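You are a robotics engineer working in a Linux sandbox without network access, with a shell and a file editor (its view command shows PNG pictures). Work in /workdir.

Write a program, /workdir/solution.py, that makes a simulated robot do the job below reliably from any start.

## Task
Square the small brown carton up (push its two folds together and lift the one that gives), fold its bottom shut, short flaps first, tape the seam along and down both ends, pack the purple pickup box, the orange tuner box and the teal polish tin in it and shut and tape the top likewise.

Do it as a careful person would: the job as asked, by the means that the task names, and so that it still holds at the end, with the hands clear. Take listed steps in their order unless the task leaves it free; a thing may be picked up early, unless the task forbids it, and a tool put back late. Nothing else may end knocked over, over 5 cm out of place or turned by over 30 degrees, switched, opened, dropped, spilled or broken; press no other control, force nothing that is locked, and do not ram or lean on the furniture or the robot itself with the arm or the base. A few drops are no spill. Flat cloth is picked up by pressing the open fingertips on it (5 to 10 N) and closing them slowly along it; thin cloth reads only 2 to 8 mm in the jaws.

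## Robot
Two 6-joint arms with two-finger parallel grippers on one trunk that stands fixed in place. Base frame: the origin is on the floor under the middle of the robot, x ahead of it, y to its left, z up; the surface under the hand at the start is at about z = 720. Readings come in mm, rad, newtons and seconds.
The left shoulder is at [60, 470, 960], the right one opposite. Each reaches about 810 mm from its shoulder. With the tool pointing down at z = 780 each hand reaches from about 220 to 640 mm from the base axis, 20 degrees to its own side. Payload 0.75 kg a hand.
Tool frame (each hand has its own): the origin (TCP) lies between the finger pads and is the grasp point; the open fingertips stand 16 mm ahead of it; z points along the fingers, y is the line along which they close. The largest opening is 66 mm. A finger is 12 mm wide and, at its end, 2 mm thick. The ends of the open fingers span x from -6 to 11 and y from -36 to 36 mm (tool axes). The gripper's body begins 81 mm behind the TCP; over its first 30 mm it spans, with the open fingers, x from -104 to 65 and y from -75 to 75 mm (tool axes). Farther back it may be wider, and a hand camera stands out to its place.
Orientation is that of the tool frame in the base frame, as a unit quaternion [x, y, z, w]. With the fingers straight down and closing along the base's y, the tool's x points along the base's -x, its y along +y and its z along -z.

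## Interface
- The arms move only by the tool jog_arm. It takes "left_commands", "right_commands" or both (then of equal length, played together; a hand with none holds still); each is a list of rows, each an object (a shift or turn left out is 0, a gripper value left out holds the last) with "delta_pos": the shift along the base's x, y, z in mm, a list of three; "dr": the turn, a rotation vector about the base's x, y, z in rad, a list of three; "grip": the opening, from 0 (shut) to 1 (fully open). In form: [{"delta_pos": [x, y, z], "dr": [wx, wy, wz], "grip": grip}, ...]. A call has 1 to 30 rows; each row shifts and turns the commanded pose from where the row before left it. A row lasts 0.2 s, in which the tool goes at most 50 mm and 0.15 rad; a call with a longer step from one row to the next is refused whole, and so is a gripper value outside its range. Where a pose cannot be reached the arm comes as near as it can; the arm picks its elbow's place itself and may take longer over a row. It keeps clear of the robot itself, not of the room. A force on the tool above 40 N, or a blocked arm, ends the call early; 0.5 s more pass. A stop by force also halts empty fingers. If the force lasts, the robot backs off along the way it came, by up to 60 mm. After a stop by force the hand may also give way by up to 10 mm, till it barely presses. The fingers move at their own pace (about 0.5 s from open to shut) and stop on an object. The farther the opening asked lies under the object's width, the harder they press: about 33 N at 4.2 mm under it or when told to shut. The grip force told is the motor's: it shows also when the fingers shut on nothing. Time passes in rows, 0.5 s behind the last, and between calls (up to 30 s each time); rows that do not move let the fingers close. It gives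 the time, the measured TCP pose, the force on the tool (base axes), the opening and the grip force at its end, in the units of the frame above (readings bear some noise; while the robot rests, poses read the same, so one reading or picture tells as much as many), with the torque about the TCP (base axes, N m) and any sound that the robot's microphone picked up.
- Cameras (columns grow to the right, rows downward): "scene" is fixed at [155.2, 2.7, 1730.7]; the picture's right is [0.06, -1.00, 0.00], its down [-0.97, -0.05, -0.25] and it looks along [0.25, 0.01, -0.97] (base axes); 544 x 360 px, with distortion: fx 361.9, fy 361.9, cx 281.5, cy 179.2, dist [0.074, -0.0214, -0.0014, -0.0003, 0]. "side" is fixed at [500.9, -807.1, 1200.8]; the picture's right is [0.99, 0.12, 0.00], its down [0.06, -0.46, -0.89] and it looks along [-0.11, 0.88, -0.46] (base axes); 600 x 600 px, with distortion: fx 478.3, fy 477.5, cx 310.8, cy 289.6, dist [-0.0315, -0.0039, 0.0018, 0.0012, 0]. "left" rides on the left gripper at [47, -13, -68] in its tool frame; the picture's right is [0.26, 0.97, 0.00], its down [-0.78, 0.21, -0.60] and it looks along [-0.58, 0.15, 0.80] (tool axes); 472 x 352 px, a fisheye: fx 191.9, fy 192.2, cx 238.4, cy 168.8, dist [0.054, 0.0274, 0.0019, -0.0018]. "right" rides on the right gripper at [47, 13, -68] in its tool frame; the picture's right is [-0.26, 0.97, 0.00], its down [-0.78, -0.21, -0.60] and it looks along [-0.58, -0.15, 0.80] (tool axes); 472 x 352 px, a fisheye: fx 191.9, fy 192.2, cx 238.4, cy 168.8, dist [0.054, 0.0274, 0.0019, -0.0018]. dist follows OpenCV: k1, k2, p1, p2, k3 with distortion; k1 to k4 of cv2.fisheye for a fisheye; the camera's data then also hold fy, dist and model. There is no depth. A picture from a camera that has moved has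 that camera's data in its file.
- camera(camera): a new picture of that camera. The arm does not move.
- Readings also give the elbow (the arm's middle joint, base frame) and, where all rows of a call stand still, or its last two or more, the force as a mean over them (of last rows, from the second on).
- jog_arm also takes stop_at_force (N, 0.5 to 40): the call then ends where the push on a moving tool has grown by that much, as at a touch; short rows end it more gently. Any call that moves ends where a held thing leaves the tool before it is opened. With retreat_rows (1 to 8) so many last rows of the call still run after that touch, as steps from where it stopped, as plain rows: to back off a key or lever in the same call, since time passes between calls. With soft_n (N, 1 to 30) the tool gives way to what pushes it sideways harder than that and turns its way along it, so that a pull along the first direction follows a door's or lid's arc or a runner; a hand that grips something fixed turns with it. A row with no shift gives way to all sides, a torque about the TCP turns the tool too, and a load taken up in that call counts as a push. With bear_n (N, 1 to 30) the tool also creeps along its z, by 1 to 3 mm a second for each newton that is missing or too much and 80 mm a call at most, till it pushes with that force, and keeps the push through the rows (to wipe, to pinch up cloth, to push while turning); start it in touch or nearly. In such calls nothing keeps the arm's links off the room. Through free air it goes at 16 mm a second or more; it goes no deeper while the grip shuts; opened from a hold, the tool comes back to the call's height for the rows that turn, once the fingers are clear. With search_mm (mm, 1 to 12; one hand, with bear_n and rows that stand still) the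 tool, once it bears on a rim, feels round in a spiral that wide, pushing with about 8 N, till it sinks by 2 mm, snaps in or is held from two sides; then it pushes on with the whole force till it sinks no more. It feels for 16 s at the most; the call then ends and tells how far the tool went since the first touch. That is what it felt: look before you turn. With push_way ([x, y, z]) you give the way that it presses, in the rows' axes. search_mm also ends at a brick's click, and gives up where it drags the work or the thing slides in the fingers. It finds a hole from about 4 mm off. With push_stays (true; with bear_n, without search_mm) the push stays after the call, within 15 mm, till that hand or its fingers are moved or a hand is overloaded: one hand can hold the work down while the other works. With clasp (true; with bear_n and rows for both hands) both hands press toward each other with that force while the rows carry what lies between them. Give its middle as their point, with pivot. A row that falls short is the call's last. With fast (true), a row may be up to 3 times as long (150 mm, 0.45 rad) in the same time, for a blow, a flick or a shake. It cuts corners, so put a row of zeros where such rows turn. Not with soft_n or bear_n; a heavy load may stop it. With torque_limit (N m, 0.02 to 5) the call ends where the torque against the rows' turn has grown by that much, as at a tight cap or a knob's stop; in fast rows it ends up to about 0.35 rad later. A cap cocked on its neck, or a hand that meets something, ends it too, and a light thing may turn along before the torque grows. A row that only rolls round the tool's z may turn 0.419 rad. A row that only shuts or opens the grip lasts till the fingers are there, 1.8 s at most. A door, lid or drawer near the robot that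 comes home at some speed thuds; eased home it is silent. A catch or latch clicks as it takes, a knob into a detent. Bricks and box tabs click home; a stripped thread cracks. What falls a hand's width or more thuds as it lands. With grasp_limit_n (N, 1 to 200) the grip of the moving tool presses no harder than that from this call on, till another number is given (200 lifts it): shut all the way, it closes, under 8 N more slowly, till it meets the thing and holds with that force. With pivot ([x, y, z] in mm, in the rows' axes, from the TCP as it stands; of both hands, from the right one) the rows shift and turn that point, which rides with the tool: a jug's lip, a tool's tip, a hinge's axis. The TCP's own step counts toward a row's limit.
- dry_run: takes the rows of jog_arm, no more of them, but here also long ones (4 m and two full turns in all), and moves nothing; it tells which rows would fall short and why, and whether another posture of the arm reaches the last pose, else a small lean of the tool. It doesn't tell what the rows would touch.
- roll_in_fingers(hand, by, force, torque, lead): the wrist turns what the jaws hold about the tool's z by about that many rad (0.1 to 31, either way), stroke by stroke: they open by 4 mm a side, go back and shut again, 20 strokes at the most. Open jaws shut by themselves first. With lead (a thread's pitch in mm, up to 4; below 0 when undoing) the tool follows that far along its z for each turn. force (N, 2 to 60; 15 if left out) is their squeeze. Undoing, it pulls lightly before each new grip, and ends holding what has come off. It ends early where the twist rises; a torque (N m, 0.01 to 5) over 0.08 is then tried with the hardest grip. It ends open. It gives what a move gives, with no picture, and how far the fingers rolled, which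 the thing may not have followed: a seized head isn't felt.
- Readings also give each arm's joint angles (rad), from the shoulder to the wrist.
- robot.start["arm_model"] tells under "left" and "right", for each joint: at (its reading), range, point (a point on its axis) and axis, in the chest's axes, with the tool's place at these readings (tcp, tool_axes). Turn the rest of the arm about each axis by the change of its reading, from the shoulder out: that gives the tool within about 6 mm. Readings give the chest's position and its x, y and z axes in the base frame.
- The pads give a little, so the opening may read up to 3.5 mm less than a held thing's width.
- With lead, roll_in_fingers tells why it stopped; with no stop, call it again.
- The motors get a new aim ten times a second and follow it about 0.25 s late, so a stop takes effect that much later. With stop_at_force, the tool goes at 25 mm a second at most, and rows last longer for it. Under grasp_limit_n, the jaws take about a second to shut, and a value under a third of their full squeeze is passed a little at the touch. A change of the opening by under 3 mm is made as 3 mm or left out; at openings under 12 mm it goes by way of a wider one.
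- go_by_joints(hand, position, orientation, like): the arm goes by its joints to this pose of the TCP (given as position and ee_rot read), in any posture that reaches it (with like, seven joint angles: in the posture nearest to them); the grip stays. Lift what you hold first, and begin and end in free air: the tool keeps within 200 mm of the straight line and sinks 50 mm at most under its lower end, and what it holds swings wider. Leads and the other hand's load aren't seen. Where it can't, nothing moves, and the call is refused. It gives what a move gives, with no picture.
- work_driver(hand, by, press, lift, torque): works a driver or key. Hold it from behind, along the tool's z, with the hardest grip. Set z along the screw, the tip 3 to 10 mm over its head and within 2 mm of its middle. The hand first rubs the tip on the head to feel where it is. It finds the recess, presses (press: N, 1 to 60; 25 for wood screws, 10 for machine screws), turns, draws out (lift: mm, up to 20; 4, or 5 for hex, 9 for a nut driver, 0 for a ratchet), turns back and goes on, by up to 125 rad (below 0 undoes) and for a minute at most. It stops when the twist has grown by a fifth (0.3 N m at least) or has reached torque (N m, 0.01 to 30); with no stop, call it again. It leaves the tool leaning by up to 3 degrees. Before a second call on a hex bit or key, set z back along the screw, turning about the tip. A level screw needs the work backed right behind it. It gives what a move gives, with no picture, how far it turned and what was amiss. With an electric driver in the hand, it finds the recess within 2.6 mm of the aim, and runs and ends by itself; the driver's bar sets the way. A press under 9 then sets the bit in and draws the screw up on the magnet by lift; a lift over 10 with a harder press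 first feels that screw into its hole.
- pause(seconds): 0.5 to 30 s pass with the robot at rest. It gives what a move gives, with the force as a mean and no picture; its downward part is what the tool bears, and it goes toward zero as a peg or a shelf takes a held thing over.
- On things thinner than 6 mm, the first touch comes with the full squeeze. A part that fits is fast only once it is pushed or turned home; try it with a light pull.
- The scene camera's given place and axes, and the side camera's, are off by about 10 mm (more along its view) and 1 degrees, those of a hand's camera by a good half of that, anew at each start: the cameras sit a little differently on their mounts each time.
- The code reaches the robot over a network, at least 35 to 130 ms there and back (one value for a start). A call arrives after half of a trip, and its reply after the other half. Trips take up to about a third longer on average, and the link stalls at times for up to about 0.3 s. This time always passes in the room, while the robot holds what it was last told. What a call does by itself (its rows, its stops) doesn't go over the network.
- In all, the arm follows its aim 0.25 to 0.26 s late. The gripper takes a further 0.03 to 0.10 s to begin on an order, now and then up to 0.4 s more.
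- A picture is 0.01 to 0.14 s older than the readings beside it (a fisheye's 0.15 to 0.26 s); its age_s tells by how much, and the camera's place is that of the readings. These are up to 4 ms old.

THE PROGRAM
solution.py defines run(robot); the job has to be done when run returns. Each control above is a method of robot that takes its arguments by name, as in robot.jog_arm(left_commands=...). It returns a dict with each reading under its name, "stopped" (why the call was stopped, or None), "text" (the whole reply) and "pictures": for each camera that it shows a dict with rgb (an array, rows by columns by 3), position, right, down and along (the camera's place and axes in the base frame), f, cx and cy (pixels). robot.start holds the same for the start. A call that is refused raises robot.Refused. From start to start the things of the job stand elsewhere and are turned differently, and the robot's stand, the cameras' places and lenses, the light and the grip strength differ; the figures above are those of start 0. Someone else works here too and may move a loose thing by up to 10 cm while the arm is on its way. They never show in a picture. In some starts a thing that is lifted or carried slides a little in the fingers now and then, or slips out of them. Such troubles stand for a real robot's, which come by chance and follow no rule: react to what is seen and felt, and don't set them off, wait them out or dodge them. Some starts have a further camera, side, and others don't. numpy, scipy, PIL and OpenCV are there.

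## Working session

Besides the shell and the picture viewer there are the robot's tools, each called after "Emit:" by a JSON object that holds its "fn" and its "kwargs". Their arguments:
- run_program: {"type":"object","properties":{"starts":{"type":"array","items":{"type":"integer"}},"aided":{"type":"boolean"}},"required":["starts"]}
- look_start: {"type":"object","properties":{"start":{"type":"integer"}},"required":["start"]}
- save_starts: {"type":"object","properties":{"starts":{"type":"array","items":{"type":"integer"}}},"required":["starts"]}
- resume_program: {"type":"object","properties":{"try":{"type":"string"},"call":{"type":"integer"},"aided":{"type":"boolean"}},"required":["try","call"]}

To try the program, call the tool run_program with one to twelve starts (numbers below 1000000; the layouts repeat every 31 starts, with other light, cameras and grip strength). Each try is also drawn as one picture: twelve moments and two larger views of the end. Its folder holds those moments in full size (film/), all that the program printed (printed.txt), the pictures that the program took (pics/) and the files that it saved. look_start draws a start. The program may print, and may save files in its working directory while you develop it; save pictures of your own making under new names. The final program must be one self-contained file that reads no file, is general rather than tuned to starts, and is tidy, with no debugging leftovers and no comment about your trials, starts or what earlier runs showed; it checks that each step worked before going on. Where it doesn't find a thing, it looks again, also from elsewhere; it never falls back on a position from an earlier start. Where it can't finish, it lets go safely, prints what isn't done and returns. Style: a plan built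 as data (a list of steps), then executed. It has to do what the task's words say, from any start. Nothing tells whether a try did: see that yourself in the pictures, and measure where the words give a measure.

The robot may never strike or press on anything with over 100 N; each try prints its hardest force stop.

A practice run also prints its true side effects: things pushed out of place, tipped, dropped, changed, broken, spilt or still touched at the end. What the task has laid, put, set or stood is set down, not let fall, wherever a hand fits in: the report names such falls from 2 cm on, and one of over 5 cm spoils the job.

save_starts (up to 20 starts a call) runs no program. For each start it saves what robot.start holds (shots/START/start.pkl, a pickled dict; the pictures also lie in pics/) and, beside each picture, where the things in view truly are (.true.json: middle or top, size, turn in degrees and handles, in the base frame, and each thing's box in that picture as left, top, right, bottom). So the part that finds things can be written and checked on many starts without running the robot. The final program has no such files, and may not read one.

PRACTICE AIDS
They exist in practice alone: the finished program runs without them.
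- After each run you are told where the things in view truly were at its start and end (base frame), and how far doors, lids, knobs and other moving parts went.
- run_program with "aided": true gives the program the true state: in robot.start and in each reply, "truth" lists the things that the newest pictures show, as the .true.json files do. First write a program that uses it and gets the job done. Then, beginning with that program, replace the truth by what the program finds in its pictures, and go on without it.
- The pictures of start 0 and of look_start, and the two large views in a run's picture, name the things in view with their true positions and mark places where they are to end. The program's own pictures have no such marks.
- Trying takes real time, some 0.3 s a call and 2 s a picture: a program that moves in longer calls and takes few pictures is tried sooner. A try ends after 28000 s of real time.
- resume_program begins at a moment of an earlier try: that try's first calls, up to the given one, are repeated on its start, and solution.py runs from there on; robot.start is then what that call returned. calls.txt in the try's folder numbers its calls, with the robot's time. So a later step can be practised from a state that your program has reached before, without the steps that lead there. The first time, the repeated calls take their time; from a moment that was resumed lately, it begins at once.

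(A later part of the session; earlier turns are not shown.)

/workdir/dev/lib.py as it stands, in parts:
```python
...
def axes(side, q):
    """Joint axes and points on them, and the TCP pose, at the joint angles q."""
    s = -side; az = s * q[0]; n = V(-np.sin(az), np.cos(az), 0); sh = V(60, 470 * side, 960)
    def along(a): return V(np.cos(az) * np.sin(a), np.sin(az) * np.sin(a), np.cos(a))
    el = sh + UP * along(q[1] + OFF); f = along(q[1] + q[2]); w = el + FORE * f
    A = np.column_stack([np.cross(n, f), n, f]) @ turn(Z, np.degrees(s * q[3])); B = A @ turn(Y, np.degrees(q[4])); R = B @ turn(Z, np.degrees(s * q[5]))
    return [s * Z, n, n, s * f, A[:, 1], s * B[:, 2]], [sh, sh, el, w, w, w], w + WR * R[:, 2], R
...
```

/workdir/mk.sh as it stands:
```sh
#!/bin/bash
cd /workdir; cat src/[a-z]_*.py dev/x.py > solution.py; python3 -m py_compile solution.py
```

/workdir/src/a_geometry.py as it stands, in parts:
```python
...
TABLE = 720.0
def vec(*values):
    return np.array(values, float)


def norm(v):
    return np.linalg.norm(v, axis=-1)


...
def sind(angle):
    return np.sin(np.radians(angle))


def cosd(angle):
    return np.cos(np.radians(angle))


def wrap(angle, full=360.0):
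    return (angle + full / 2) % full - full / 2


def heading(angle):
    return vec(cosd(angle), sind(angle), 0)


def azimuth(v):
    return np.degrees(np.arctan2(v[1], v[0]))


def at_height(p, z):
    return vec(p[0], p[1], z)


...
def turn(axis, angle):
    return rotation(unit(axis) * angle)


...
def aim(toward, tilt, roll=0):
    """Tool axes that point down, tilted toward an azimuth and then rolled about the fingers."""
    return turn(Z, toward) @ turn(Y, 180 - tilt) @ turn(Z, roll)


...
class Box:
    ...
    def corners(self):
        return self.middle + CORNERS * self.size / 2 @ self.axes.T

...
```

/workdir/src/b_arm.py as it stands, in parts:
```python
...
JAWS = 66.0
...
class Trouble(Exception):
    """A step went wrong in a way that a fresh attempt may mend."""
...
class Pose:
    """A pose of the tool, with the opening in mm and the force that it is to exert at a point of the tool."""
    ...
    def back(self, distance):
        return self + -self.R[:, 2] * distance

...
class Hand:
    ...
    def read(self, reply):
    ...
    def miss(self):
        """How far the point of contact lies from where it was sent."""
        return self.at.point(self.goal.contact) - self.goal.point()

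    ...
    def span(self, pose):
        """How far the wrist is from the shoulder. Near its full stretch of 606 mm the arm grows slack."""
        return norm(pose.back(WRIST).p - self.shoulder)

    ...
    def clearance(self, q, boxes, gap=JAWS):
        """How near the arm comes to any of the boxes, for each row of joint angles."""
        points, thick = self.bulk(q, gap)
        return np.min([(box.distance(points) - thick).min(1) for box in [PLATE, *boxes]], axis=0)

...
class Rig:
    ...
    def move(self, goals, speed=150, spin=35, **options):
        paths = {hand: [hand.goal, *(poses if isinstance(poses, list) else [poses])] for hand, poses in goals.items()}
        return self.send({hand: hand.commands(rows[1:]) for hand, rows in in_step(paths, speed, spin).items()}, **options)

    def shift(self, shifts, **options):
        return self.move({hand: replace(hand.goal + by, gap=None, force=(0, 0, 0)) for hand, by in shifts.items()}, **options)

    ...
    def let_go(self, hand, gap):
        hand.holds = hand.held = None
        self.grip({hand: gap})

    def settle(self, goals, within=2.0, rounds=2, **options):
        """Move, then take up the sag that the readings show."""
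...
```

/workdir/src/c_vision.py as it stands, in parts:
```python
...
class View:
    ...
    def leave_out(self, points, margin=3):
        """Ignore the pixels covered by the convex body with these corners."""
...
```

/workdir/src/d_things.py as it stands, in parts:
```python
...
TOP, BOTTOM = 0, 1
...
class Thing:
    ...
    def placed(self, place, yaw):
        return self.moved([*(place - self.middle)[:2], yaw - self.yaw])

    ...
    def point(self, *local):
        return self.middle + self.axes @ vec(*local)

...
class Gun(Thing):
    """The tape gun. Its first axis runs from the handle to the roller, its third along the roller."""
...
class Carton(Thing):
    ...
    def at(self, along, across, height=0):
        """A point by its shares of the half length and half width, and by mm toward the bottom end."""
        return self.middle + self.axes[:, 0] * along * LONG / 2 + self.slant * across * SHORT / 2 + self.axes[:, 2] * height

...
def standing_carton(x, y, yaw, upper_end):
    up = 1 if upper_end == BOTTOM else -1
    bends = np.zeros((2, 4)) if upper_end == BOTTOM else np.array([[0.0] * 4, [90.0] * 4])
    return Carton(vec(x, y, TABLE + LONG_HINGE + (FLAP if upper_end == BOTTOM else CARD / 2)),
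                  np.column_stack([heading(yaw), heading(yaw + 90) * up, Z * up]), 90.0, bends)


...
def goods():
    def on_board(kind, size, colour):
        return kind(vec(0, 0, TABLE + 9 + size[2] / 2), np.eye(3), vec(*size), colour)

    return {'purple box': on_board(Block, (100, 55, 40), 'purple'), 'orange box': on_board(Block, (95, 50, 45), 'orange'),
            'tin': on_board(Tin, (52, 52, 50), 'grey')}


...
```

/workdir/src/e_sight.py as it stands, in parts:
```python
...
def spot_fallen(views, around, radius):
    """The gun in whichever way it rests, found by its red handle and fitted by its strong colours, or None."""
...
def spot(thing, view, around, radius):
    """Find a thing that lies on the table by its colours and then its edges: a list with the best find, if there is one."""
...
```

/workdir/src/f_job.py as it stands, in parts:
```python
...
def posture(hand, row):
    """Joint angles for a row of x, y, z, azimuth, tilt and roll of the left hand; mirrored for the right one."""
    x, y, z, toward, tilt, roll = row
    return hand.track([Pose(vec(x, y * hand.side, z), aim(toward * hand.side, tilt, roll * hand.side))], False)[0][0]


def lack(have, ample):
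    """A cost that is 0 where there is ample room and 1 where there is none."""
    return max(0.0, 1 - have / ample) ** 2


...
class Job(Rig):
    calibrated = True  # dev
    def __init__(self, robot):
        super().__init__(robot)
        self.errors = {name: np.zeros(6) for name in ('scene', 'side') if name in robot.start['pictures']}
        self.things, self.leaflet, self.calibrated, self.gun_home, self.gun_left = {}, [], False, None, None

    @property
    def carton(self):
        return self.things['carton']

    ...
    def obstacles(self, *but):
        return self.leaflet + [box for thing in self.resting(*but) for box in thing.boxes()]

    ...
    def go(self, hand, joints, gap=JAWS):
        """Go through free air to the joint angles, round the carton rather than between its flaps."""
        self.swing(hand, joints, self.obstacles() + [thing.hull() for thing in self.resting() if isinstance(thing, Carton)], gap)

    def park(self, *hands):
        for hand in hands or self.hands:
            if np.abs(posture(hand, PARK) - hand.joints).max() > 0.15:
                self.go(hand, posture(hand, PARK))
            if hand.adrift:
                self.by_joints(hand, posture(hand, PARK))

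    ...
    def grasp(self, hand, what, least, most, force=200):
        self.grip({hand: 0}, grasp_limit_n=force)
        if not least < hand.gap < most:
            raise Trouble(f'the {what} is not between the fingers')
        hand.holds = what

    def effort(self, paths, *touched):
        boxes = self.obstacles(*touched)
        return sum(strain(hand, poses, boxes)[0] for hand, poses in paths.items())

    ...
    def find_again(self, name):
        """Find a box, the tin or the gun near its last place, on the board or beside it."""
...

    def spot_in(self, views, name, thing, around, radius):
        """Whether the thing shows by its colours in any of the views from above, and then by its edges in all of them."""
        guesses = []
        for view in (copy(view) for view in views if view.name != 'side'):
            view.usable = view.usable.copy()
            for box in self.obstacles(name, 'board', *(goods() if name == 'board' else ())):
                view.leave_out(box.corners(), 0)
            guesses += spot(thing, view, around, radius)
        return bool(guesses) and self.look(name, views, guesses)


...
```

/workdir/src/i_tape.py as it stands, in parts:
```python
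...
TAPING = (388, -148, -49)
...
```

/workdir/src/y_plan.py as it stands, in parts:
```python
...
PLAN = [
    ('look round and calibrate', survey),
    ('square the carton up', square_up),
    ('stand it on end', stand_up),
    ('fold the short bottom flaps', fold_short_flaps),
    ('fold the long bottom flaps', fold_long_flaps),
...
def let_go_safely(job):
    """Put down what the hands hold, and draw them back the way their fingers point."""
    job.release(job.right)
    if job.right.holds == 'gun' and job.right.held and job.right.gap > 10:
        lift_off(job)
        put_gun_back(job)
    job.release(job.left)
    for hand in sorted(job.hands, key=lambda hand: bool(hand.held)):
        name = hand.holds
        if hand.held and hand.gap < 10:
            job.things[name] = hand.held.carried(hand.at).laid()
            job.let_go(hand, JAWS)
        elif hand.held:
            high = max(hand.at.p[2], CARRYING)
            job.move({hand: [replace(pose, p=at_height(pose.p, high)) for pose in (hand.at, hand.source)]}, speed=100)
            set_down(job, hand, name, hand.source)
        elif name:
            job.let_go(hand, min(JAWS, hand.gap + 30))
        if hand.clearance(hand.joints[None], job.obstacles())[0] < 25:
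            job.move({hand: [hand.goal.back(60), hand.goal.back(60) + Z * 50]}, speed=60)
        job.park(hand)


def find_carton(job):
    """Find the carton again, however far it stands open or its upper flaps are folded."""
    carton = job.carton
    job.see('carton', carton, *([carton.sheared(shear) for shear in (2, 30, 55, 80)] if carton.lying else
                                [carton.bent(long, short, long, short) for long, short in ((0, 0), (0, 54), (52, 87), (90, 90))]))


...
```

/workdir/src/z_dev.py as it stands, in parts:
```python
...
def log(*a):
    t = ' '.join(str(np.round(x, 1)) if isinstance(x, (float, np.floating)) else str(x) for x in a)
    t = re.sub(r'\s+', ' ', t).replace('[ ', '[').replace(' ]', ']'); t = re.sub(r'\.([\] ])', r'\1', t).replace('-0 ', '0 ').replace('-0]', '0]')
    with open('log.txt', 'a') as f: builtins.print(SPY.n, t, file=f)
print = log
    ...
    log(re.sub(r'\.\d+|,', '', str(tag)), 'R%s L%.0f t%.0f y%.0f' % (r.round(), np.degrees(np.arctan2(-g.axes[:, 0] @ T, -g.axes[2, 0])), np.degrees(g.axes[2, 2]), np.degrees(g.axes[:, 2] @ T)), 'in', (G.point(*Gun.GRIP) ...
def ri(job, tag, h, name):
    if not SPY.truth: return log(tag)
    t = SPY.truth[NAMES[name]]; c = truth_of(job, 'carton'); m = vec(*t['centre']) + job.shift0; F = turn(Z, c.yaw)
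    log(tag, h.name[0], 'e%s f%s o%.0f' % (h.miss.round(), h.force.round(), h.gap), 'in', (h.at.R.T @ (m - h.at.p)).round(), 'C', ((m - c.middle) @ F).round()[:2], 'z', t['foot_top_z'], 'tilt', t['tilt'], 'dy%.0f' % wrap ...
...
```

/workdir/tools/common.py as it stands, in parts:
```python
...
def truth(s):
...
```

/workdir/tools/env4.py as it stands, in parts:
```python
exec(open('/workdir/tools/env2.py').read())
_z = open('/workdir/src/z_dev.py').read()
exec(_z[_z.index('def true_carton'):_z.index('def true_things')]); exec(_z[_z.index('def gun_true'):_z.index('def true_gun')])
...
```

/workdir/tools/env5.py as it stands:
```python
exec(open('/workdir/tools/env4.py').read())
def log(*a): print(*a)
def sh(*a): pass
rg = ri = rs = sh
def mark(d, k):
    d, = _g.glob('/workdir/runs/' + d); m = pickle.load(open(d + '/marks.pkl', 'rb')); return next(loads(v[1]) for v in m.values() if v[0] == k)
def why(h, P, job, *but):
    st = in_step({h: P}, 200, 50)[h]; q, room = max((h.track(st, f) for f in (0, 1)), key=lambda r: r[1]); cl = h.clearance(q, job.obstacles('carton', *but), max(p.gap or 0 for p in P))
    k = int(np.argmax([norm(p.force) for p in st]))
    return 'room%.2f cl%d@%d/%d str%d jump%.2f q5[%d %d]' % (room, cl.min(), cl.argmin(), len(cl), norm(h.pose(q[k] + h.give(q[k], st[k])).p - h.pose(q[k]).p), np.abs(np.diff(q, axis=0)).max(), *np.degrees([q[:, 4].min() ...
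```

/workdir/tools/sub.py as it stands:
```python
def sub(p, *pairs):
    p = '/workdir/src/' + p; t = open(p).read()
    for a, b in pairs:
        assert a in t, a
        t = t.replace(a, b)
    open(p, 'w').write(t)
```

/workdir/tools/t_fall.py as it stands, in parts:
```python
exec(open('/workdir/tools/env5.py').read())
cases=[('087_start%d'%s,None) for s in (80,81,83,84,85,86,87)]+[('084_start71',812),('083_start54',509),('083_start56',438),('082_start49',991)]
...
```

View /workdir/view/m.png

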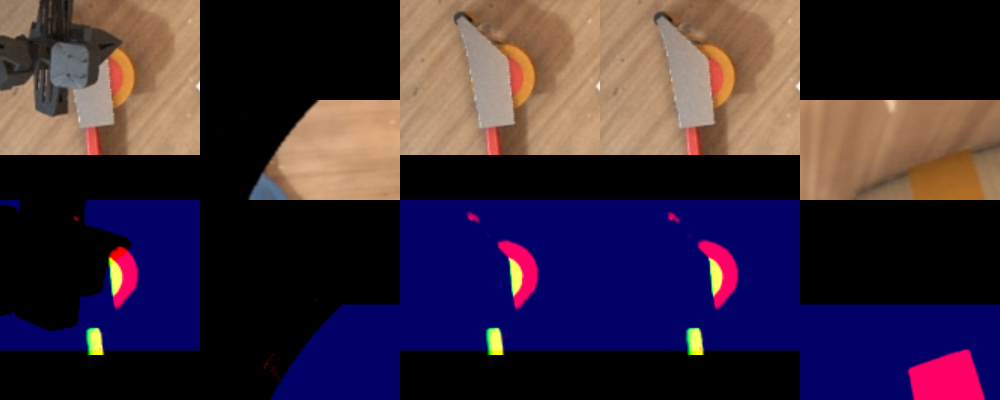

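```bash
cd /workdir; cat > src/k_fallen.py <<'E'


# ---------------------------------------------------------------------------------------------------------------------
# Recovering the gun after it has slipped out of the hand
# ---------------------------------------------------------------------------------------------------------------------
GUN_LOOKOUTS = [(560, 400, 1060, 10, 45, 0), (520, 650, 1040, 20, 45, 0)]
FREE_SPOT, BUTT, HANGING = vec(445, -490, 0), vec(-112, -18, 0), 264


def find_fallen_gun(job):
    hand = job.right
    job.park()
    views = job.views(hand, fixed=['scene'])
    for row in GUN_LOOKOUTS:
        job.go(hand, posture(hand, row))
        views += job.views(hand, fixed=())
    gun = spot_fallen([job.masked(view, 'gun') for view in views], vec(540, -500, 0), 380)
    if not gun:
        raise Trouble('the gun is not to be seen')
    job.things['gun'] = gun
    rf(job, 'found')
    return gun


def easiest(job, paths):
    """Bring the right hand to the start of the easiest of the paths, and give the rest of that path."""
    def cost(path):
        return job.effort({job.right: path}, 'gun') + lack(600 - max(map(job.right.span, path)), 60) - path[1].R[2, 2] ** 3

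    path = min(paths, key=cost)
    log('  easiest', round(cost(path), 2), path[1].p.round(), path[1].R[:, 2].round(2), max(map(job.right.span, path)))
    job.reach(job.right, path, 'gun')
    return path[1:]


def reaching_out(hand, point, yaws):
    """Poses at the point, turned to any of the yaws, with the fingers pointing more or less away from the shoulder."""
    return [Pose(point, turn(np.cross(point - hand.shoulder, Z), tilt) @ aim(yaw, 0)) for yaw in yaws for tilt in (0, 12, 24, 36)]


def topple(job, gun):
    """Push the gun from its edge over onto its side plate."""
    hand, way = job.right, -gun.axes[:, 2]
    poses = reaching_out(hand, at_height(gun.point(*Gun.ROLL), TABLE + 100), gun.yaw + np.arange(0, 360, 90))
    beside, *push = easiest(job, [[replace(pose + shift, gap=0) for shift in (
        Z * 70 - way * 55, -way * 55, way * 35, way * 35 + Z * 70)] for pose in poses])
    job.settle({hand: beside}, speed=70)
    job.move({hand: push}, speed=50)


def haul(job, gun):
    """Slide the gun to the free spot, by its handle or by its roller."""
    hand = job.right
    poses = [pose for local, askew in ((vec(-80, -18, 0), 0), (vec(137, -46, 0), -30)) for pose in reaching_out(
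        hand, at_height(gun.point(*local), TABLE + 27), azimuth(gun.axes @ heading(askew)) + vec(0, 180))]
    grip, end = easiest(job, [[replace(pose.back(90), gap=JAWS), pose, pose + at_height(FREE_SPOT - gun.middle, 0)] for pose in poses])
    job.settle({hand: grip}, speed=60)
    job.grasp(hand, 'gun', 10, 55)
    rf(job, 'hauling')
    job.move({hand: end}, speed=70)
    rf(job, 'hauled')
    job.let_go(hand, JAWS)
    job.things['gun'] = gun.placed(FREE_SPOT, gun.yaw)
    job.move({hand: end.back(90)}, speed=90)


def lay_over(job, gun):
    """Lift the gun by the butt till it hangs, turn it, and lay it toward the robot with its roller's end trailing."""
    def path(roll, sense):
        grip = Pose(at_height(gun.point(*BUTT), TABLE + 25), aim(yaw, 0, roll))
        up, whole = grip.p + gun.axes[:, 0] * 110 + Z * (HANGING + 15), -yaw % 360 - 360 * (sense < 0)
        turning = [Pose(up, aim(yaw + whole * share, 0, roll)) for share in np.linspace(0, 1, 5)]
        laying = [Pose(FREE_SPOT + vec(140 - HANGING * sind(lean) - trail, 0, TABLE + HANGING * cosd(lean) + high), aim(0, tilt, roll))
                  for lean, trail, high, tilt in ((0, 0, 20, 25), (25, 35, 12, 25), (45, 40, 19, 20), (65, 45, 25, 10), (90, 50, 29, 0))]
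        return [replace(grip + Z * 90, gap=JAWS), grip, *turning, *laying]

    hand, yaw = job.right, gun.yaw + 180 * (gun.axes[2, 2] < 0)
    grip, *way = easiest(job, [path(roll, sense) for roll, sense in product((0, 180), (1, -1))])
    job.settle({hand: grip}, speed=60)
    job.grasp(hand, 'gun', 14, 30, 15)
    rf(job, 'butt')
    job.move({hand: way[:1]}, speed=70, spin=30)  # dev
    rf(job, 'up')
    job.settle({hand: way[1:-4]}, speed=70, spin=30)
    rf(job, 'hanging')
    for pose in way[-4:]:  # dev
        job.move({hand: pose}, speed=60)  # dev
        rf(job, 'laying')
    job.let_go(hand, JAWS)
    job.things['gun'] = job.gun_home.placed(FREE_SPOT - 58 * X, 0)
    job.shift({hand: Z * 90}, speed=90)


def recover_gun(job):
    """Bring the gun back to lying flat within easy reach, with its handle toward the robot."""
    for _ in range(7):
        gun = find_fallen_gun(job)
        off = norm((gun.middle - FREE_SPOT)[:2])
        if abs(gun.axes[2, 2]) < 0.5:
            topple(job, gun)
        elif off > 85:
            haul(job, gun)
        elif gun.axes[2, 2] < 0 or abs(gun.yaw) > 25:
            lay_over(job, gun)
        else:
            job.gun_astray = False
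            job.find_again('gun')
            return
    raise Trouble('the gun does not come to lie as it should')
E
python3 - <<'E'
exec(open('/workdir/tools/sub.py').read())
sub('k_fallen.py',("60) - path[1].R[2, 2] ** 3","60) + path[1].R[2, 2]"))
sub('f_job.py',
("""        guesses = []
        for view in (copy(view) for view in views if view.name != 'side'):
            view.usable = view.usable.copy()
            for box in self.obstacles(name, 'board', *(goods() if name == 'board' else ())):
                view.leave_out(box.corners(), 0)
            guesses += spot(thing, view, around, radius)
        return""","""        guesses = [guess for view in views if view.name != 'side' for guess in spot(thing, self.masked(view, name), around, radius)]
        return"""),
("""    def spot_in(""","""    def masked(self, view, name):
        \"\"\"The view without the other things, which might be taken for the named one.\"\"\"
        view = copy(view)
        view.usable = view.usable.copy()
        for box in self.obstacles(name, 'board', *(goods() if name == 'board' else ())):
            view.leave_out(box.corners(), 0)
        return view

    def spot_in("""),
("""        self.things, self.leaflet, self.calibrated, self.gun_home, self.gun_left = {}, [], False, None, None
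""","""        self.things, self.leaflet, self.calibrated = {}, [], False
        self.gun_home, self.gun_left, self.gun_astray = None, None, False
"""),
("""    calibrated = True  # dev
""","""    calibrated, gun_astray = True, False  # dev
"""))
sub('y_plan.py',
("""        name = hand.holds
""","""        name = hand.holds
        job.gun_astray |= name == 'gun'
"""),
("""                find_carton(job)
""","""                find_carton(job)
            if job.gun_astray:
                recover_gun(job)
"""))
sub('z_dev.py',("def ri(job","""def rf(job, tag):
    if not SPY.truth: return log(tag)
    t, h, g = SPY.truth['red tape gun'], job.right, job.things['gun']
    log(tag, np.r_[g.middle[:2], g.yaw, g.axes[2, 1:] * 10].round() if tag == 'found' else 'p%s e%s f%s o%.0f' % (h.at.p.round(), h.miss.round(), h.force.round(), h.gap), 'T', vec(*t['centre'], t['yaw'], t['tilt']), 'H', vec(*t['handles'][0]), '' if t['n'] >= SPY.n - 3 else 'old')
def ri(job"""))
E
sed -i 's/^rg = ri = rs = sh/rg = ri = rs = rf = sh/' tools/env5.py
cat > /tmp/t.py <<'E'
exec(open('/workdir/tools/env5.py').read())
job=mark('087_start85',1); job.things['carton']=standing_carton(*TAPING,BOTTOM); h=job.right
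for r in GUN_LOOKOUTS: q=posture(h,r); print(np.degrees(q).round(), h.span(h.pose(q)), h.clearance(q[None],job.obstacles()))
class Stop(Exception): pass
def reach(hand,path,*t): print('     ',why(hand,path,job,'gun')); raise Stop
job.reach=reach
def G(x,y,yaw,k): ax,z=Gun.RESTING[k]; return Gun(vec(x,y,TABLE+z),turn(Z,yaw)@ax)
for f,cs in ((haul,[(579,-452,137,1),(586,-576,150,1),(648,-532,-176,1),(637,-764,-168,1),(738,-355,172,0),(416,-625,15,0),(428,-368,0,1),(640,-590,126,0),(700,-500,90,0)]),(topple,[(607,-618,126,2),(530,-400,-90,2),(379,-492,19,2)]),(lay_over,[(445,-490,y,k) for y in (0,50,90,137,180,-130,-90,-50) for k in (0,1)])):
    for c in cs:
        print(f.__name__,c,end='')
        try: f(job,G(*c))
        except Stop: pass
E
python3 /tmp/t.py | paste - - | cut -c1-190 | sed 's/  */ /g'
```

```text
[ 15. 4. 97. -27. 41. 39.] 444.2713947718227 [143.4]	[-22. 1. 104. 3. 30. -4.] 416.4018302094967 [250.5]
haul (579, -452, 137, 1) easiest -1.0 [ 447. -392. 747.] [ 0. -0. -1.] 402.5590540439143	 room0.55 cl68@7/8 str0 jump0.15 q5[20 52]
haul (586, -576, 150, 1) easiest -1.0 [ 444. -547. 747.] [ 0. -0. -1.] 399.5092920596187	 room0.54 cl58@8/9 str0 jump0.13 q5[19 51]
haul (648, -532, -176, 1) easiest -1.0 [ 515. -587. 747.] [-0. -0. -1.] 475.7103901090099	 room0.44 cl36@9/10 str0 jump0.17 q5[21 60]
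haul (637, -764, -168, 1) easiest -0.98 [ 513. -837. 747.] [ 0.2 -0.1 -1. ] 541.7098867869983	 room0.21 cl31@12/13 str0 jump0.35 q5[8 55]
haul (738, -355, 172, 0) easiest -0.98 [ 609. -290. 747.] [ 0.2 0.1 -1. ] 536.1320282466553	 room0.23 cl41@12/13 str0 jump0.38 q5[3 54]
haul (416, -625, 15, 0) easiest -1.0 [ 343. -663. 747.] [ 0. 0. -1.] 351.4110246498018	 room0.59 cl92@3/8 str0 jump0.11 q5[28 47]
haul (428, -368, 0, 1) easiest -1.0 [ 565. -322. 747.] [ 0. 0. -1.] 531.815043035705	 room0.27 cl45@6/8 str0 jump0.07 q5[57 69]
haul (640, -590, 126, 0) easiest -0.84 [ 597. -452. 747.] [ 0. -0. -1.] 542.4499300077653	 room0.24 cl70@3/10 str0 jump0.21 q5[33 71]
haul (700, -500, 90, 0) easiest 0.84 [ 718. -580. 747.] [ 0.4 -0.1 -0.9] 586.6571933270961	 room-0.01 cl150@3/11 str0 jump0.36 q5[4 48]
topple (607, -618, 126, 2) easiest -0.98 [ 540. -619. 820.] [ 0.2 -0.1 -1. ] 534.2710286001865	 room0.42 cl165@5/8 str0 jump0.13 q5[44 63]
topple (530, -400, -90, 2) easiest -1.0 [ 585. -439. 820.] [ 0. 0. -1.] 541.7098557228321	 room0.40 cl77@2/8 str0 jump0.19 q5[53 76]
topple (379, -492, 19, 2) easiest -1.0 [ 398. -427. 820.] [ 0. 0. -1.] 391.6203485579416	 room0.58 cl150@2/8 str0 jump0.12 q5[43 58]
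lay_over (445, -490, 0, 0) easiest -1.0 [ 333. -508. 745.] [ 0. 0. -1.] 495.1313168278466	 room0.42 cl25@32/33 str0 jump0.19 q5[15 84]
lay_over (445, -490, 0, 1) easiest 1.1 [ 333. -472. 745.] [-0. 0. -1.] 495.1313168278466	 room-0.09 cl25@48/49 str0 jump0.19 q5[15 84]
lay_over (445, -490, 50, 0) easiest -1.0 [ 387. -587. 745.] [ 0. 0. -1.] 495.1313168278466	 room0.42 cl25@36/37 str0 jump0.19 q5[15 85]
lay_over (445, -490, 50, 1) easiest -1.0 [ 359. -564. 745.] [-0. -0. -1.] 495.1313168278466	 room0.42 cl25@44/45 str0 jump0.19 q5[15 83]
lay_over (445, -490, 90, 0) easiest -1.0 [ 463. -602. 745.] [ 0. 0. -1.] 495.1313168278466	 room0.42 cl25@40/41 str0 jump0.19 q5[15 85]
lay_over (445, -490, 90, 1) easiest -1.0 [ 427. -602. 745.] [-0. -0. -1.] 495.1313168278466	 room0.42 cl25@40/41 str0 jump0.19 q5[15 83]
lay_over (445, -490, 137, 0) easiest -1.0 [ 539. -553. 745.] [-0. 0. -1.] 495.1313168278466	 room0.39 cl25@44/45 str0 jump0.19 q5[15 85]
lay_over (445, -490, 137, 1) easiest -1.0 [ 515. -580. 745.] [ 0. -0. -1.] 495.1313168278466	 room0.42 cl25@36/37 str0 jump0.19 q5[15 83]
lay_over (445, -490, 180, 0) easiest 1.12 [ 557. -472. 745.] [-0. 0. -1.] 502.60127337749725	 room-0.09 cl25@48/49 str0 jump0.19 q5[15 84]
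lay_over (445, -490, 180, 1) easiest -1.0 [ 557. -508. 745.] [ 0. -0. -1.] 504.03178471138744	 room0.35 cl25@32/33 str0 jump0.19 q5[15 84]
lay_over (445, -490, -130, 0) easiest -1.0 [ 503. -393. 745.] [-0. -0. -1.] 495.1313168278466	 room0.42 cl25@44/45 str0 jump0.19 q5[15 83]
lay_over (445, -490, -130, 1) easiest -1.0 [ 531. -416. 745.] [ 0. 0. -1.] 495.1313168278466	 room0.42 cl25@36/37 str0 jump0.19 q5[15 85]
lay_over (445, -490, -90, 0) easiest -1.0 [ 427. -378. 745.] [ 0. -0. -1.] 495.1313168278466	 room0.42 cl25@40/41 str0 jump0.19 q5[15 83]
lay_over (445, -490, -90, 1) easiest -0.82 [ 463. -378. 745.] [ 0. 0. -1.] 495.1313168278466	 room0.42 cl25@40/41 str0 jump0.19 q5[15 85]
lay_over (445, -490, -50, 0) easiest -1.0 [ 359. -416. 745.] [ 0. -0. -1.] 495.1313168278466	 room0.42 cl25@36/37 str0 jump0.19 q5[15 83]
lay_over (445, -490, -50, 1) easiest -1.0 [ 387. -393. 745.] [-0. 0. -1.] 495.1313168278466	 room0.42 cl25@44/45 str0 jump0.19 q5[15 85]
```

```bash
cd /workdir; python3 - <<'E'
exec(open('/workdir/tools/sub.py').read())
s=open('/workdir/src/k_fallen.py').read()
a=s.index("        up, whole = grip.p"); b=s.index("        return [replace(grip + Z * 90")
s=s[:a]+'''        up, last = grip.p + gun.axes[:, 0] * 110 + Z * (HANGING + 15), yaw + sense * min(-sense * yaw % 360, 162 + 198 * (abs(yaw) < 160))
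        turning = [Pose(up, aim(angle, 0, roll)) for angle in np.linspace(yaw, last, 5)]
        laying = [Pose(FREE_SPOT + heading(last) * (140 - HANGING * sind(lean) - trail) + Z * (TABLE + HANGING * cosd(lean) + high),
                       aim(last, tilt, roll)) for lean, trail, high, tilt in LAYING]
'''+s[b:]
s=s.replace("yaw + sense * min(-sense * yaw % 360, 162 + 198 * (abs(yaw) < 160))","yaw + np.clip(wrap(-yaw), -162, 162)")
s=s.replace("def path(roll, sense):","def path(roll):").replace("[path(roll, sense) for roll, sense in product((0, 180), (1, -1))]","[path(0), path(180)]")
s=s.replace("vec(-112, -18, 0), 264\n","""vec(-112, -18, 0), 264

# Stages of laying the hanging gun down: its lean, how far its end has trailed, the height to spare and the hand's tilt.
LAYING = [(0, 0, 20, 25), (25, 35, 12, 25), (45, 40, 19, 20), (65, 45, 25, 10), (90, 50, 29, 0)]
""")
open('/workdir/src/k_fallen.py','w').write(s)
E
python3 /tmp/t.py | paste - - | grep lay_ | cut -c1-190 | sed 's/  */ /g' | awk '{print $4,$5,$7,$(NF-5),$(NF-4)}' | paste - - - -
sed -i '/^def shoot/,$d' dev/drop.py; cat >> dev/drop.py <<'E'
    job.gun_astray = True
PLAN[1:] = [('drop', drop_gun), ('recover', recover_gun), ('straighten', straighten_gun)]
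E
cp dev/drop.py dev/x.py; ./mk.sh; python3 tools/undef.py | grep -v "unused local\|SPY" | head
```

```text
0, 0) -1.0 room0.42 cl25@32/33	0, 1) -0.69 room0.22 cl10@48/49	50, 0) -1.0 room0.42 cl25@36/37	50, 1) -1.0 room0.42 cl25@44/45
90, 0) -1.0 room0.42 cl25@40/41	90, 1) -1.0 room0.42 cl25@40/41	137, 0) -1.0 room0.39 cl25@44/45	137, 1) -1.0 room0.42 cl25@36/37
180, 0) -0.69 room0.22 cl10@48/49	180, 1) -1.0 room0.35 cl25@32/33	-130, 0) -1.0 room0.42 cl25@44/45	-130, 1) -1.0 room0.42 cl25@36/37
-90, 0) -1.0 room0.42 cl25@40/41	-90, 1) -0.82 room0.42 cl25@40/41	-50, 0) -1.0 room0.42 cl25@36/37	-50, 1) -1.0 room0.42 cl25@44/45
never used: ['os', 'run']
members never used: ['persistent_id', 'persistent_load']
```

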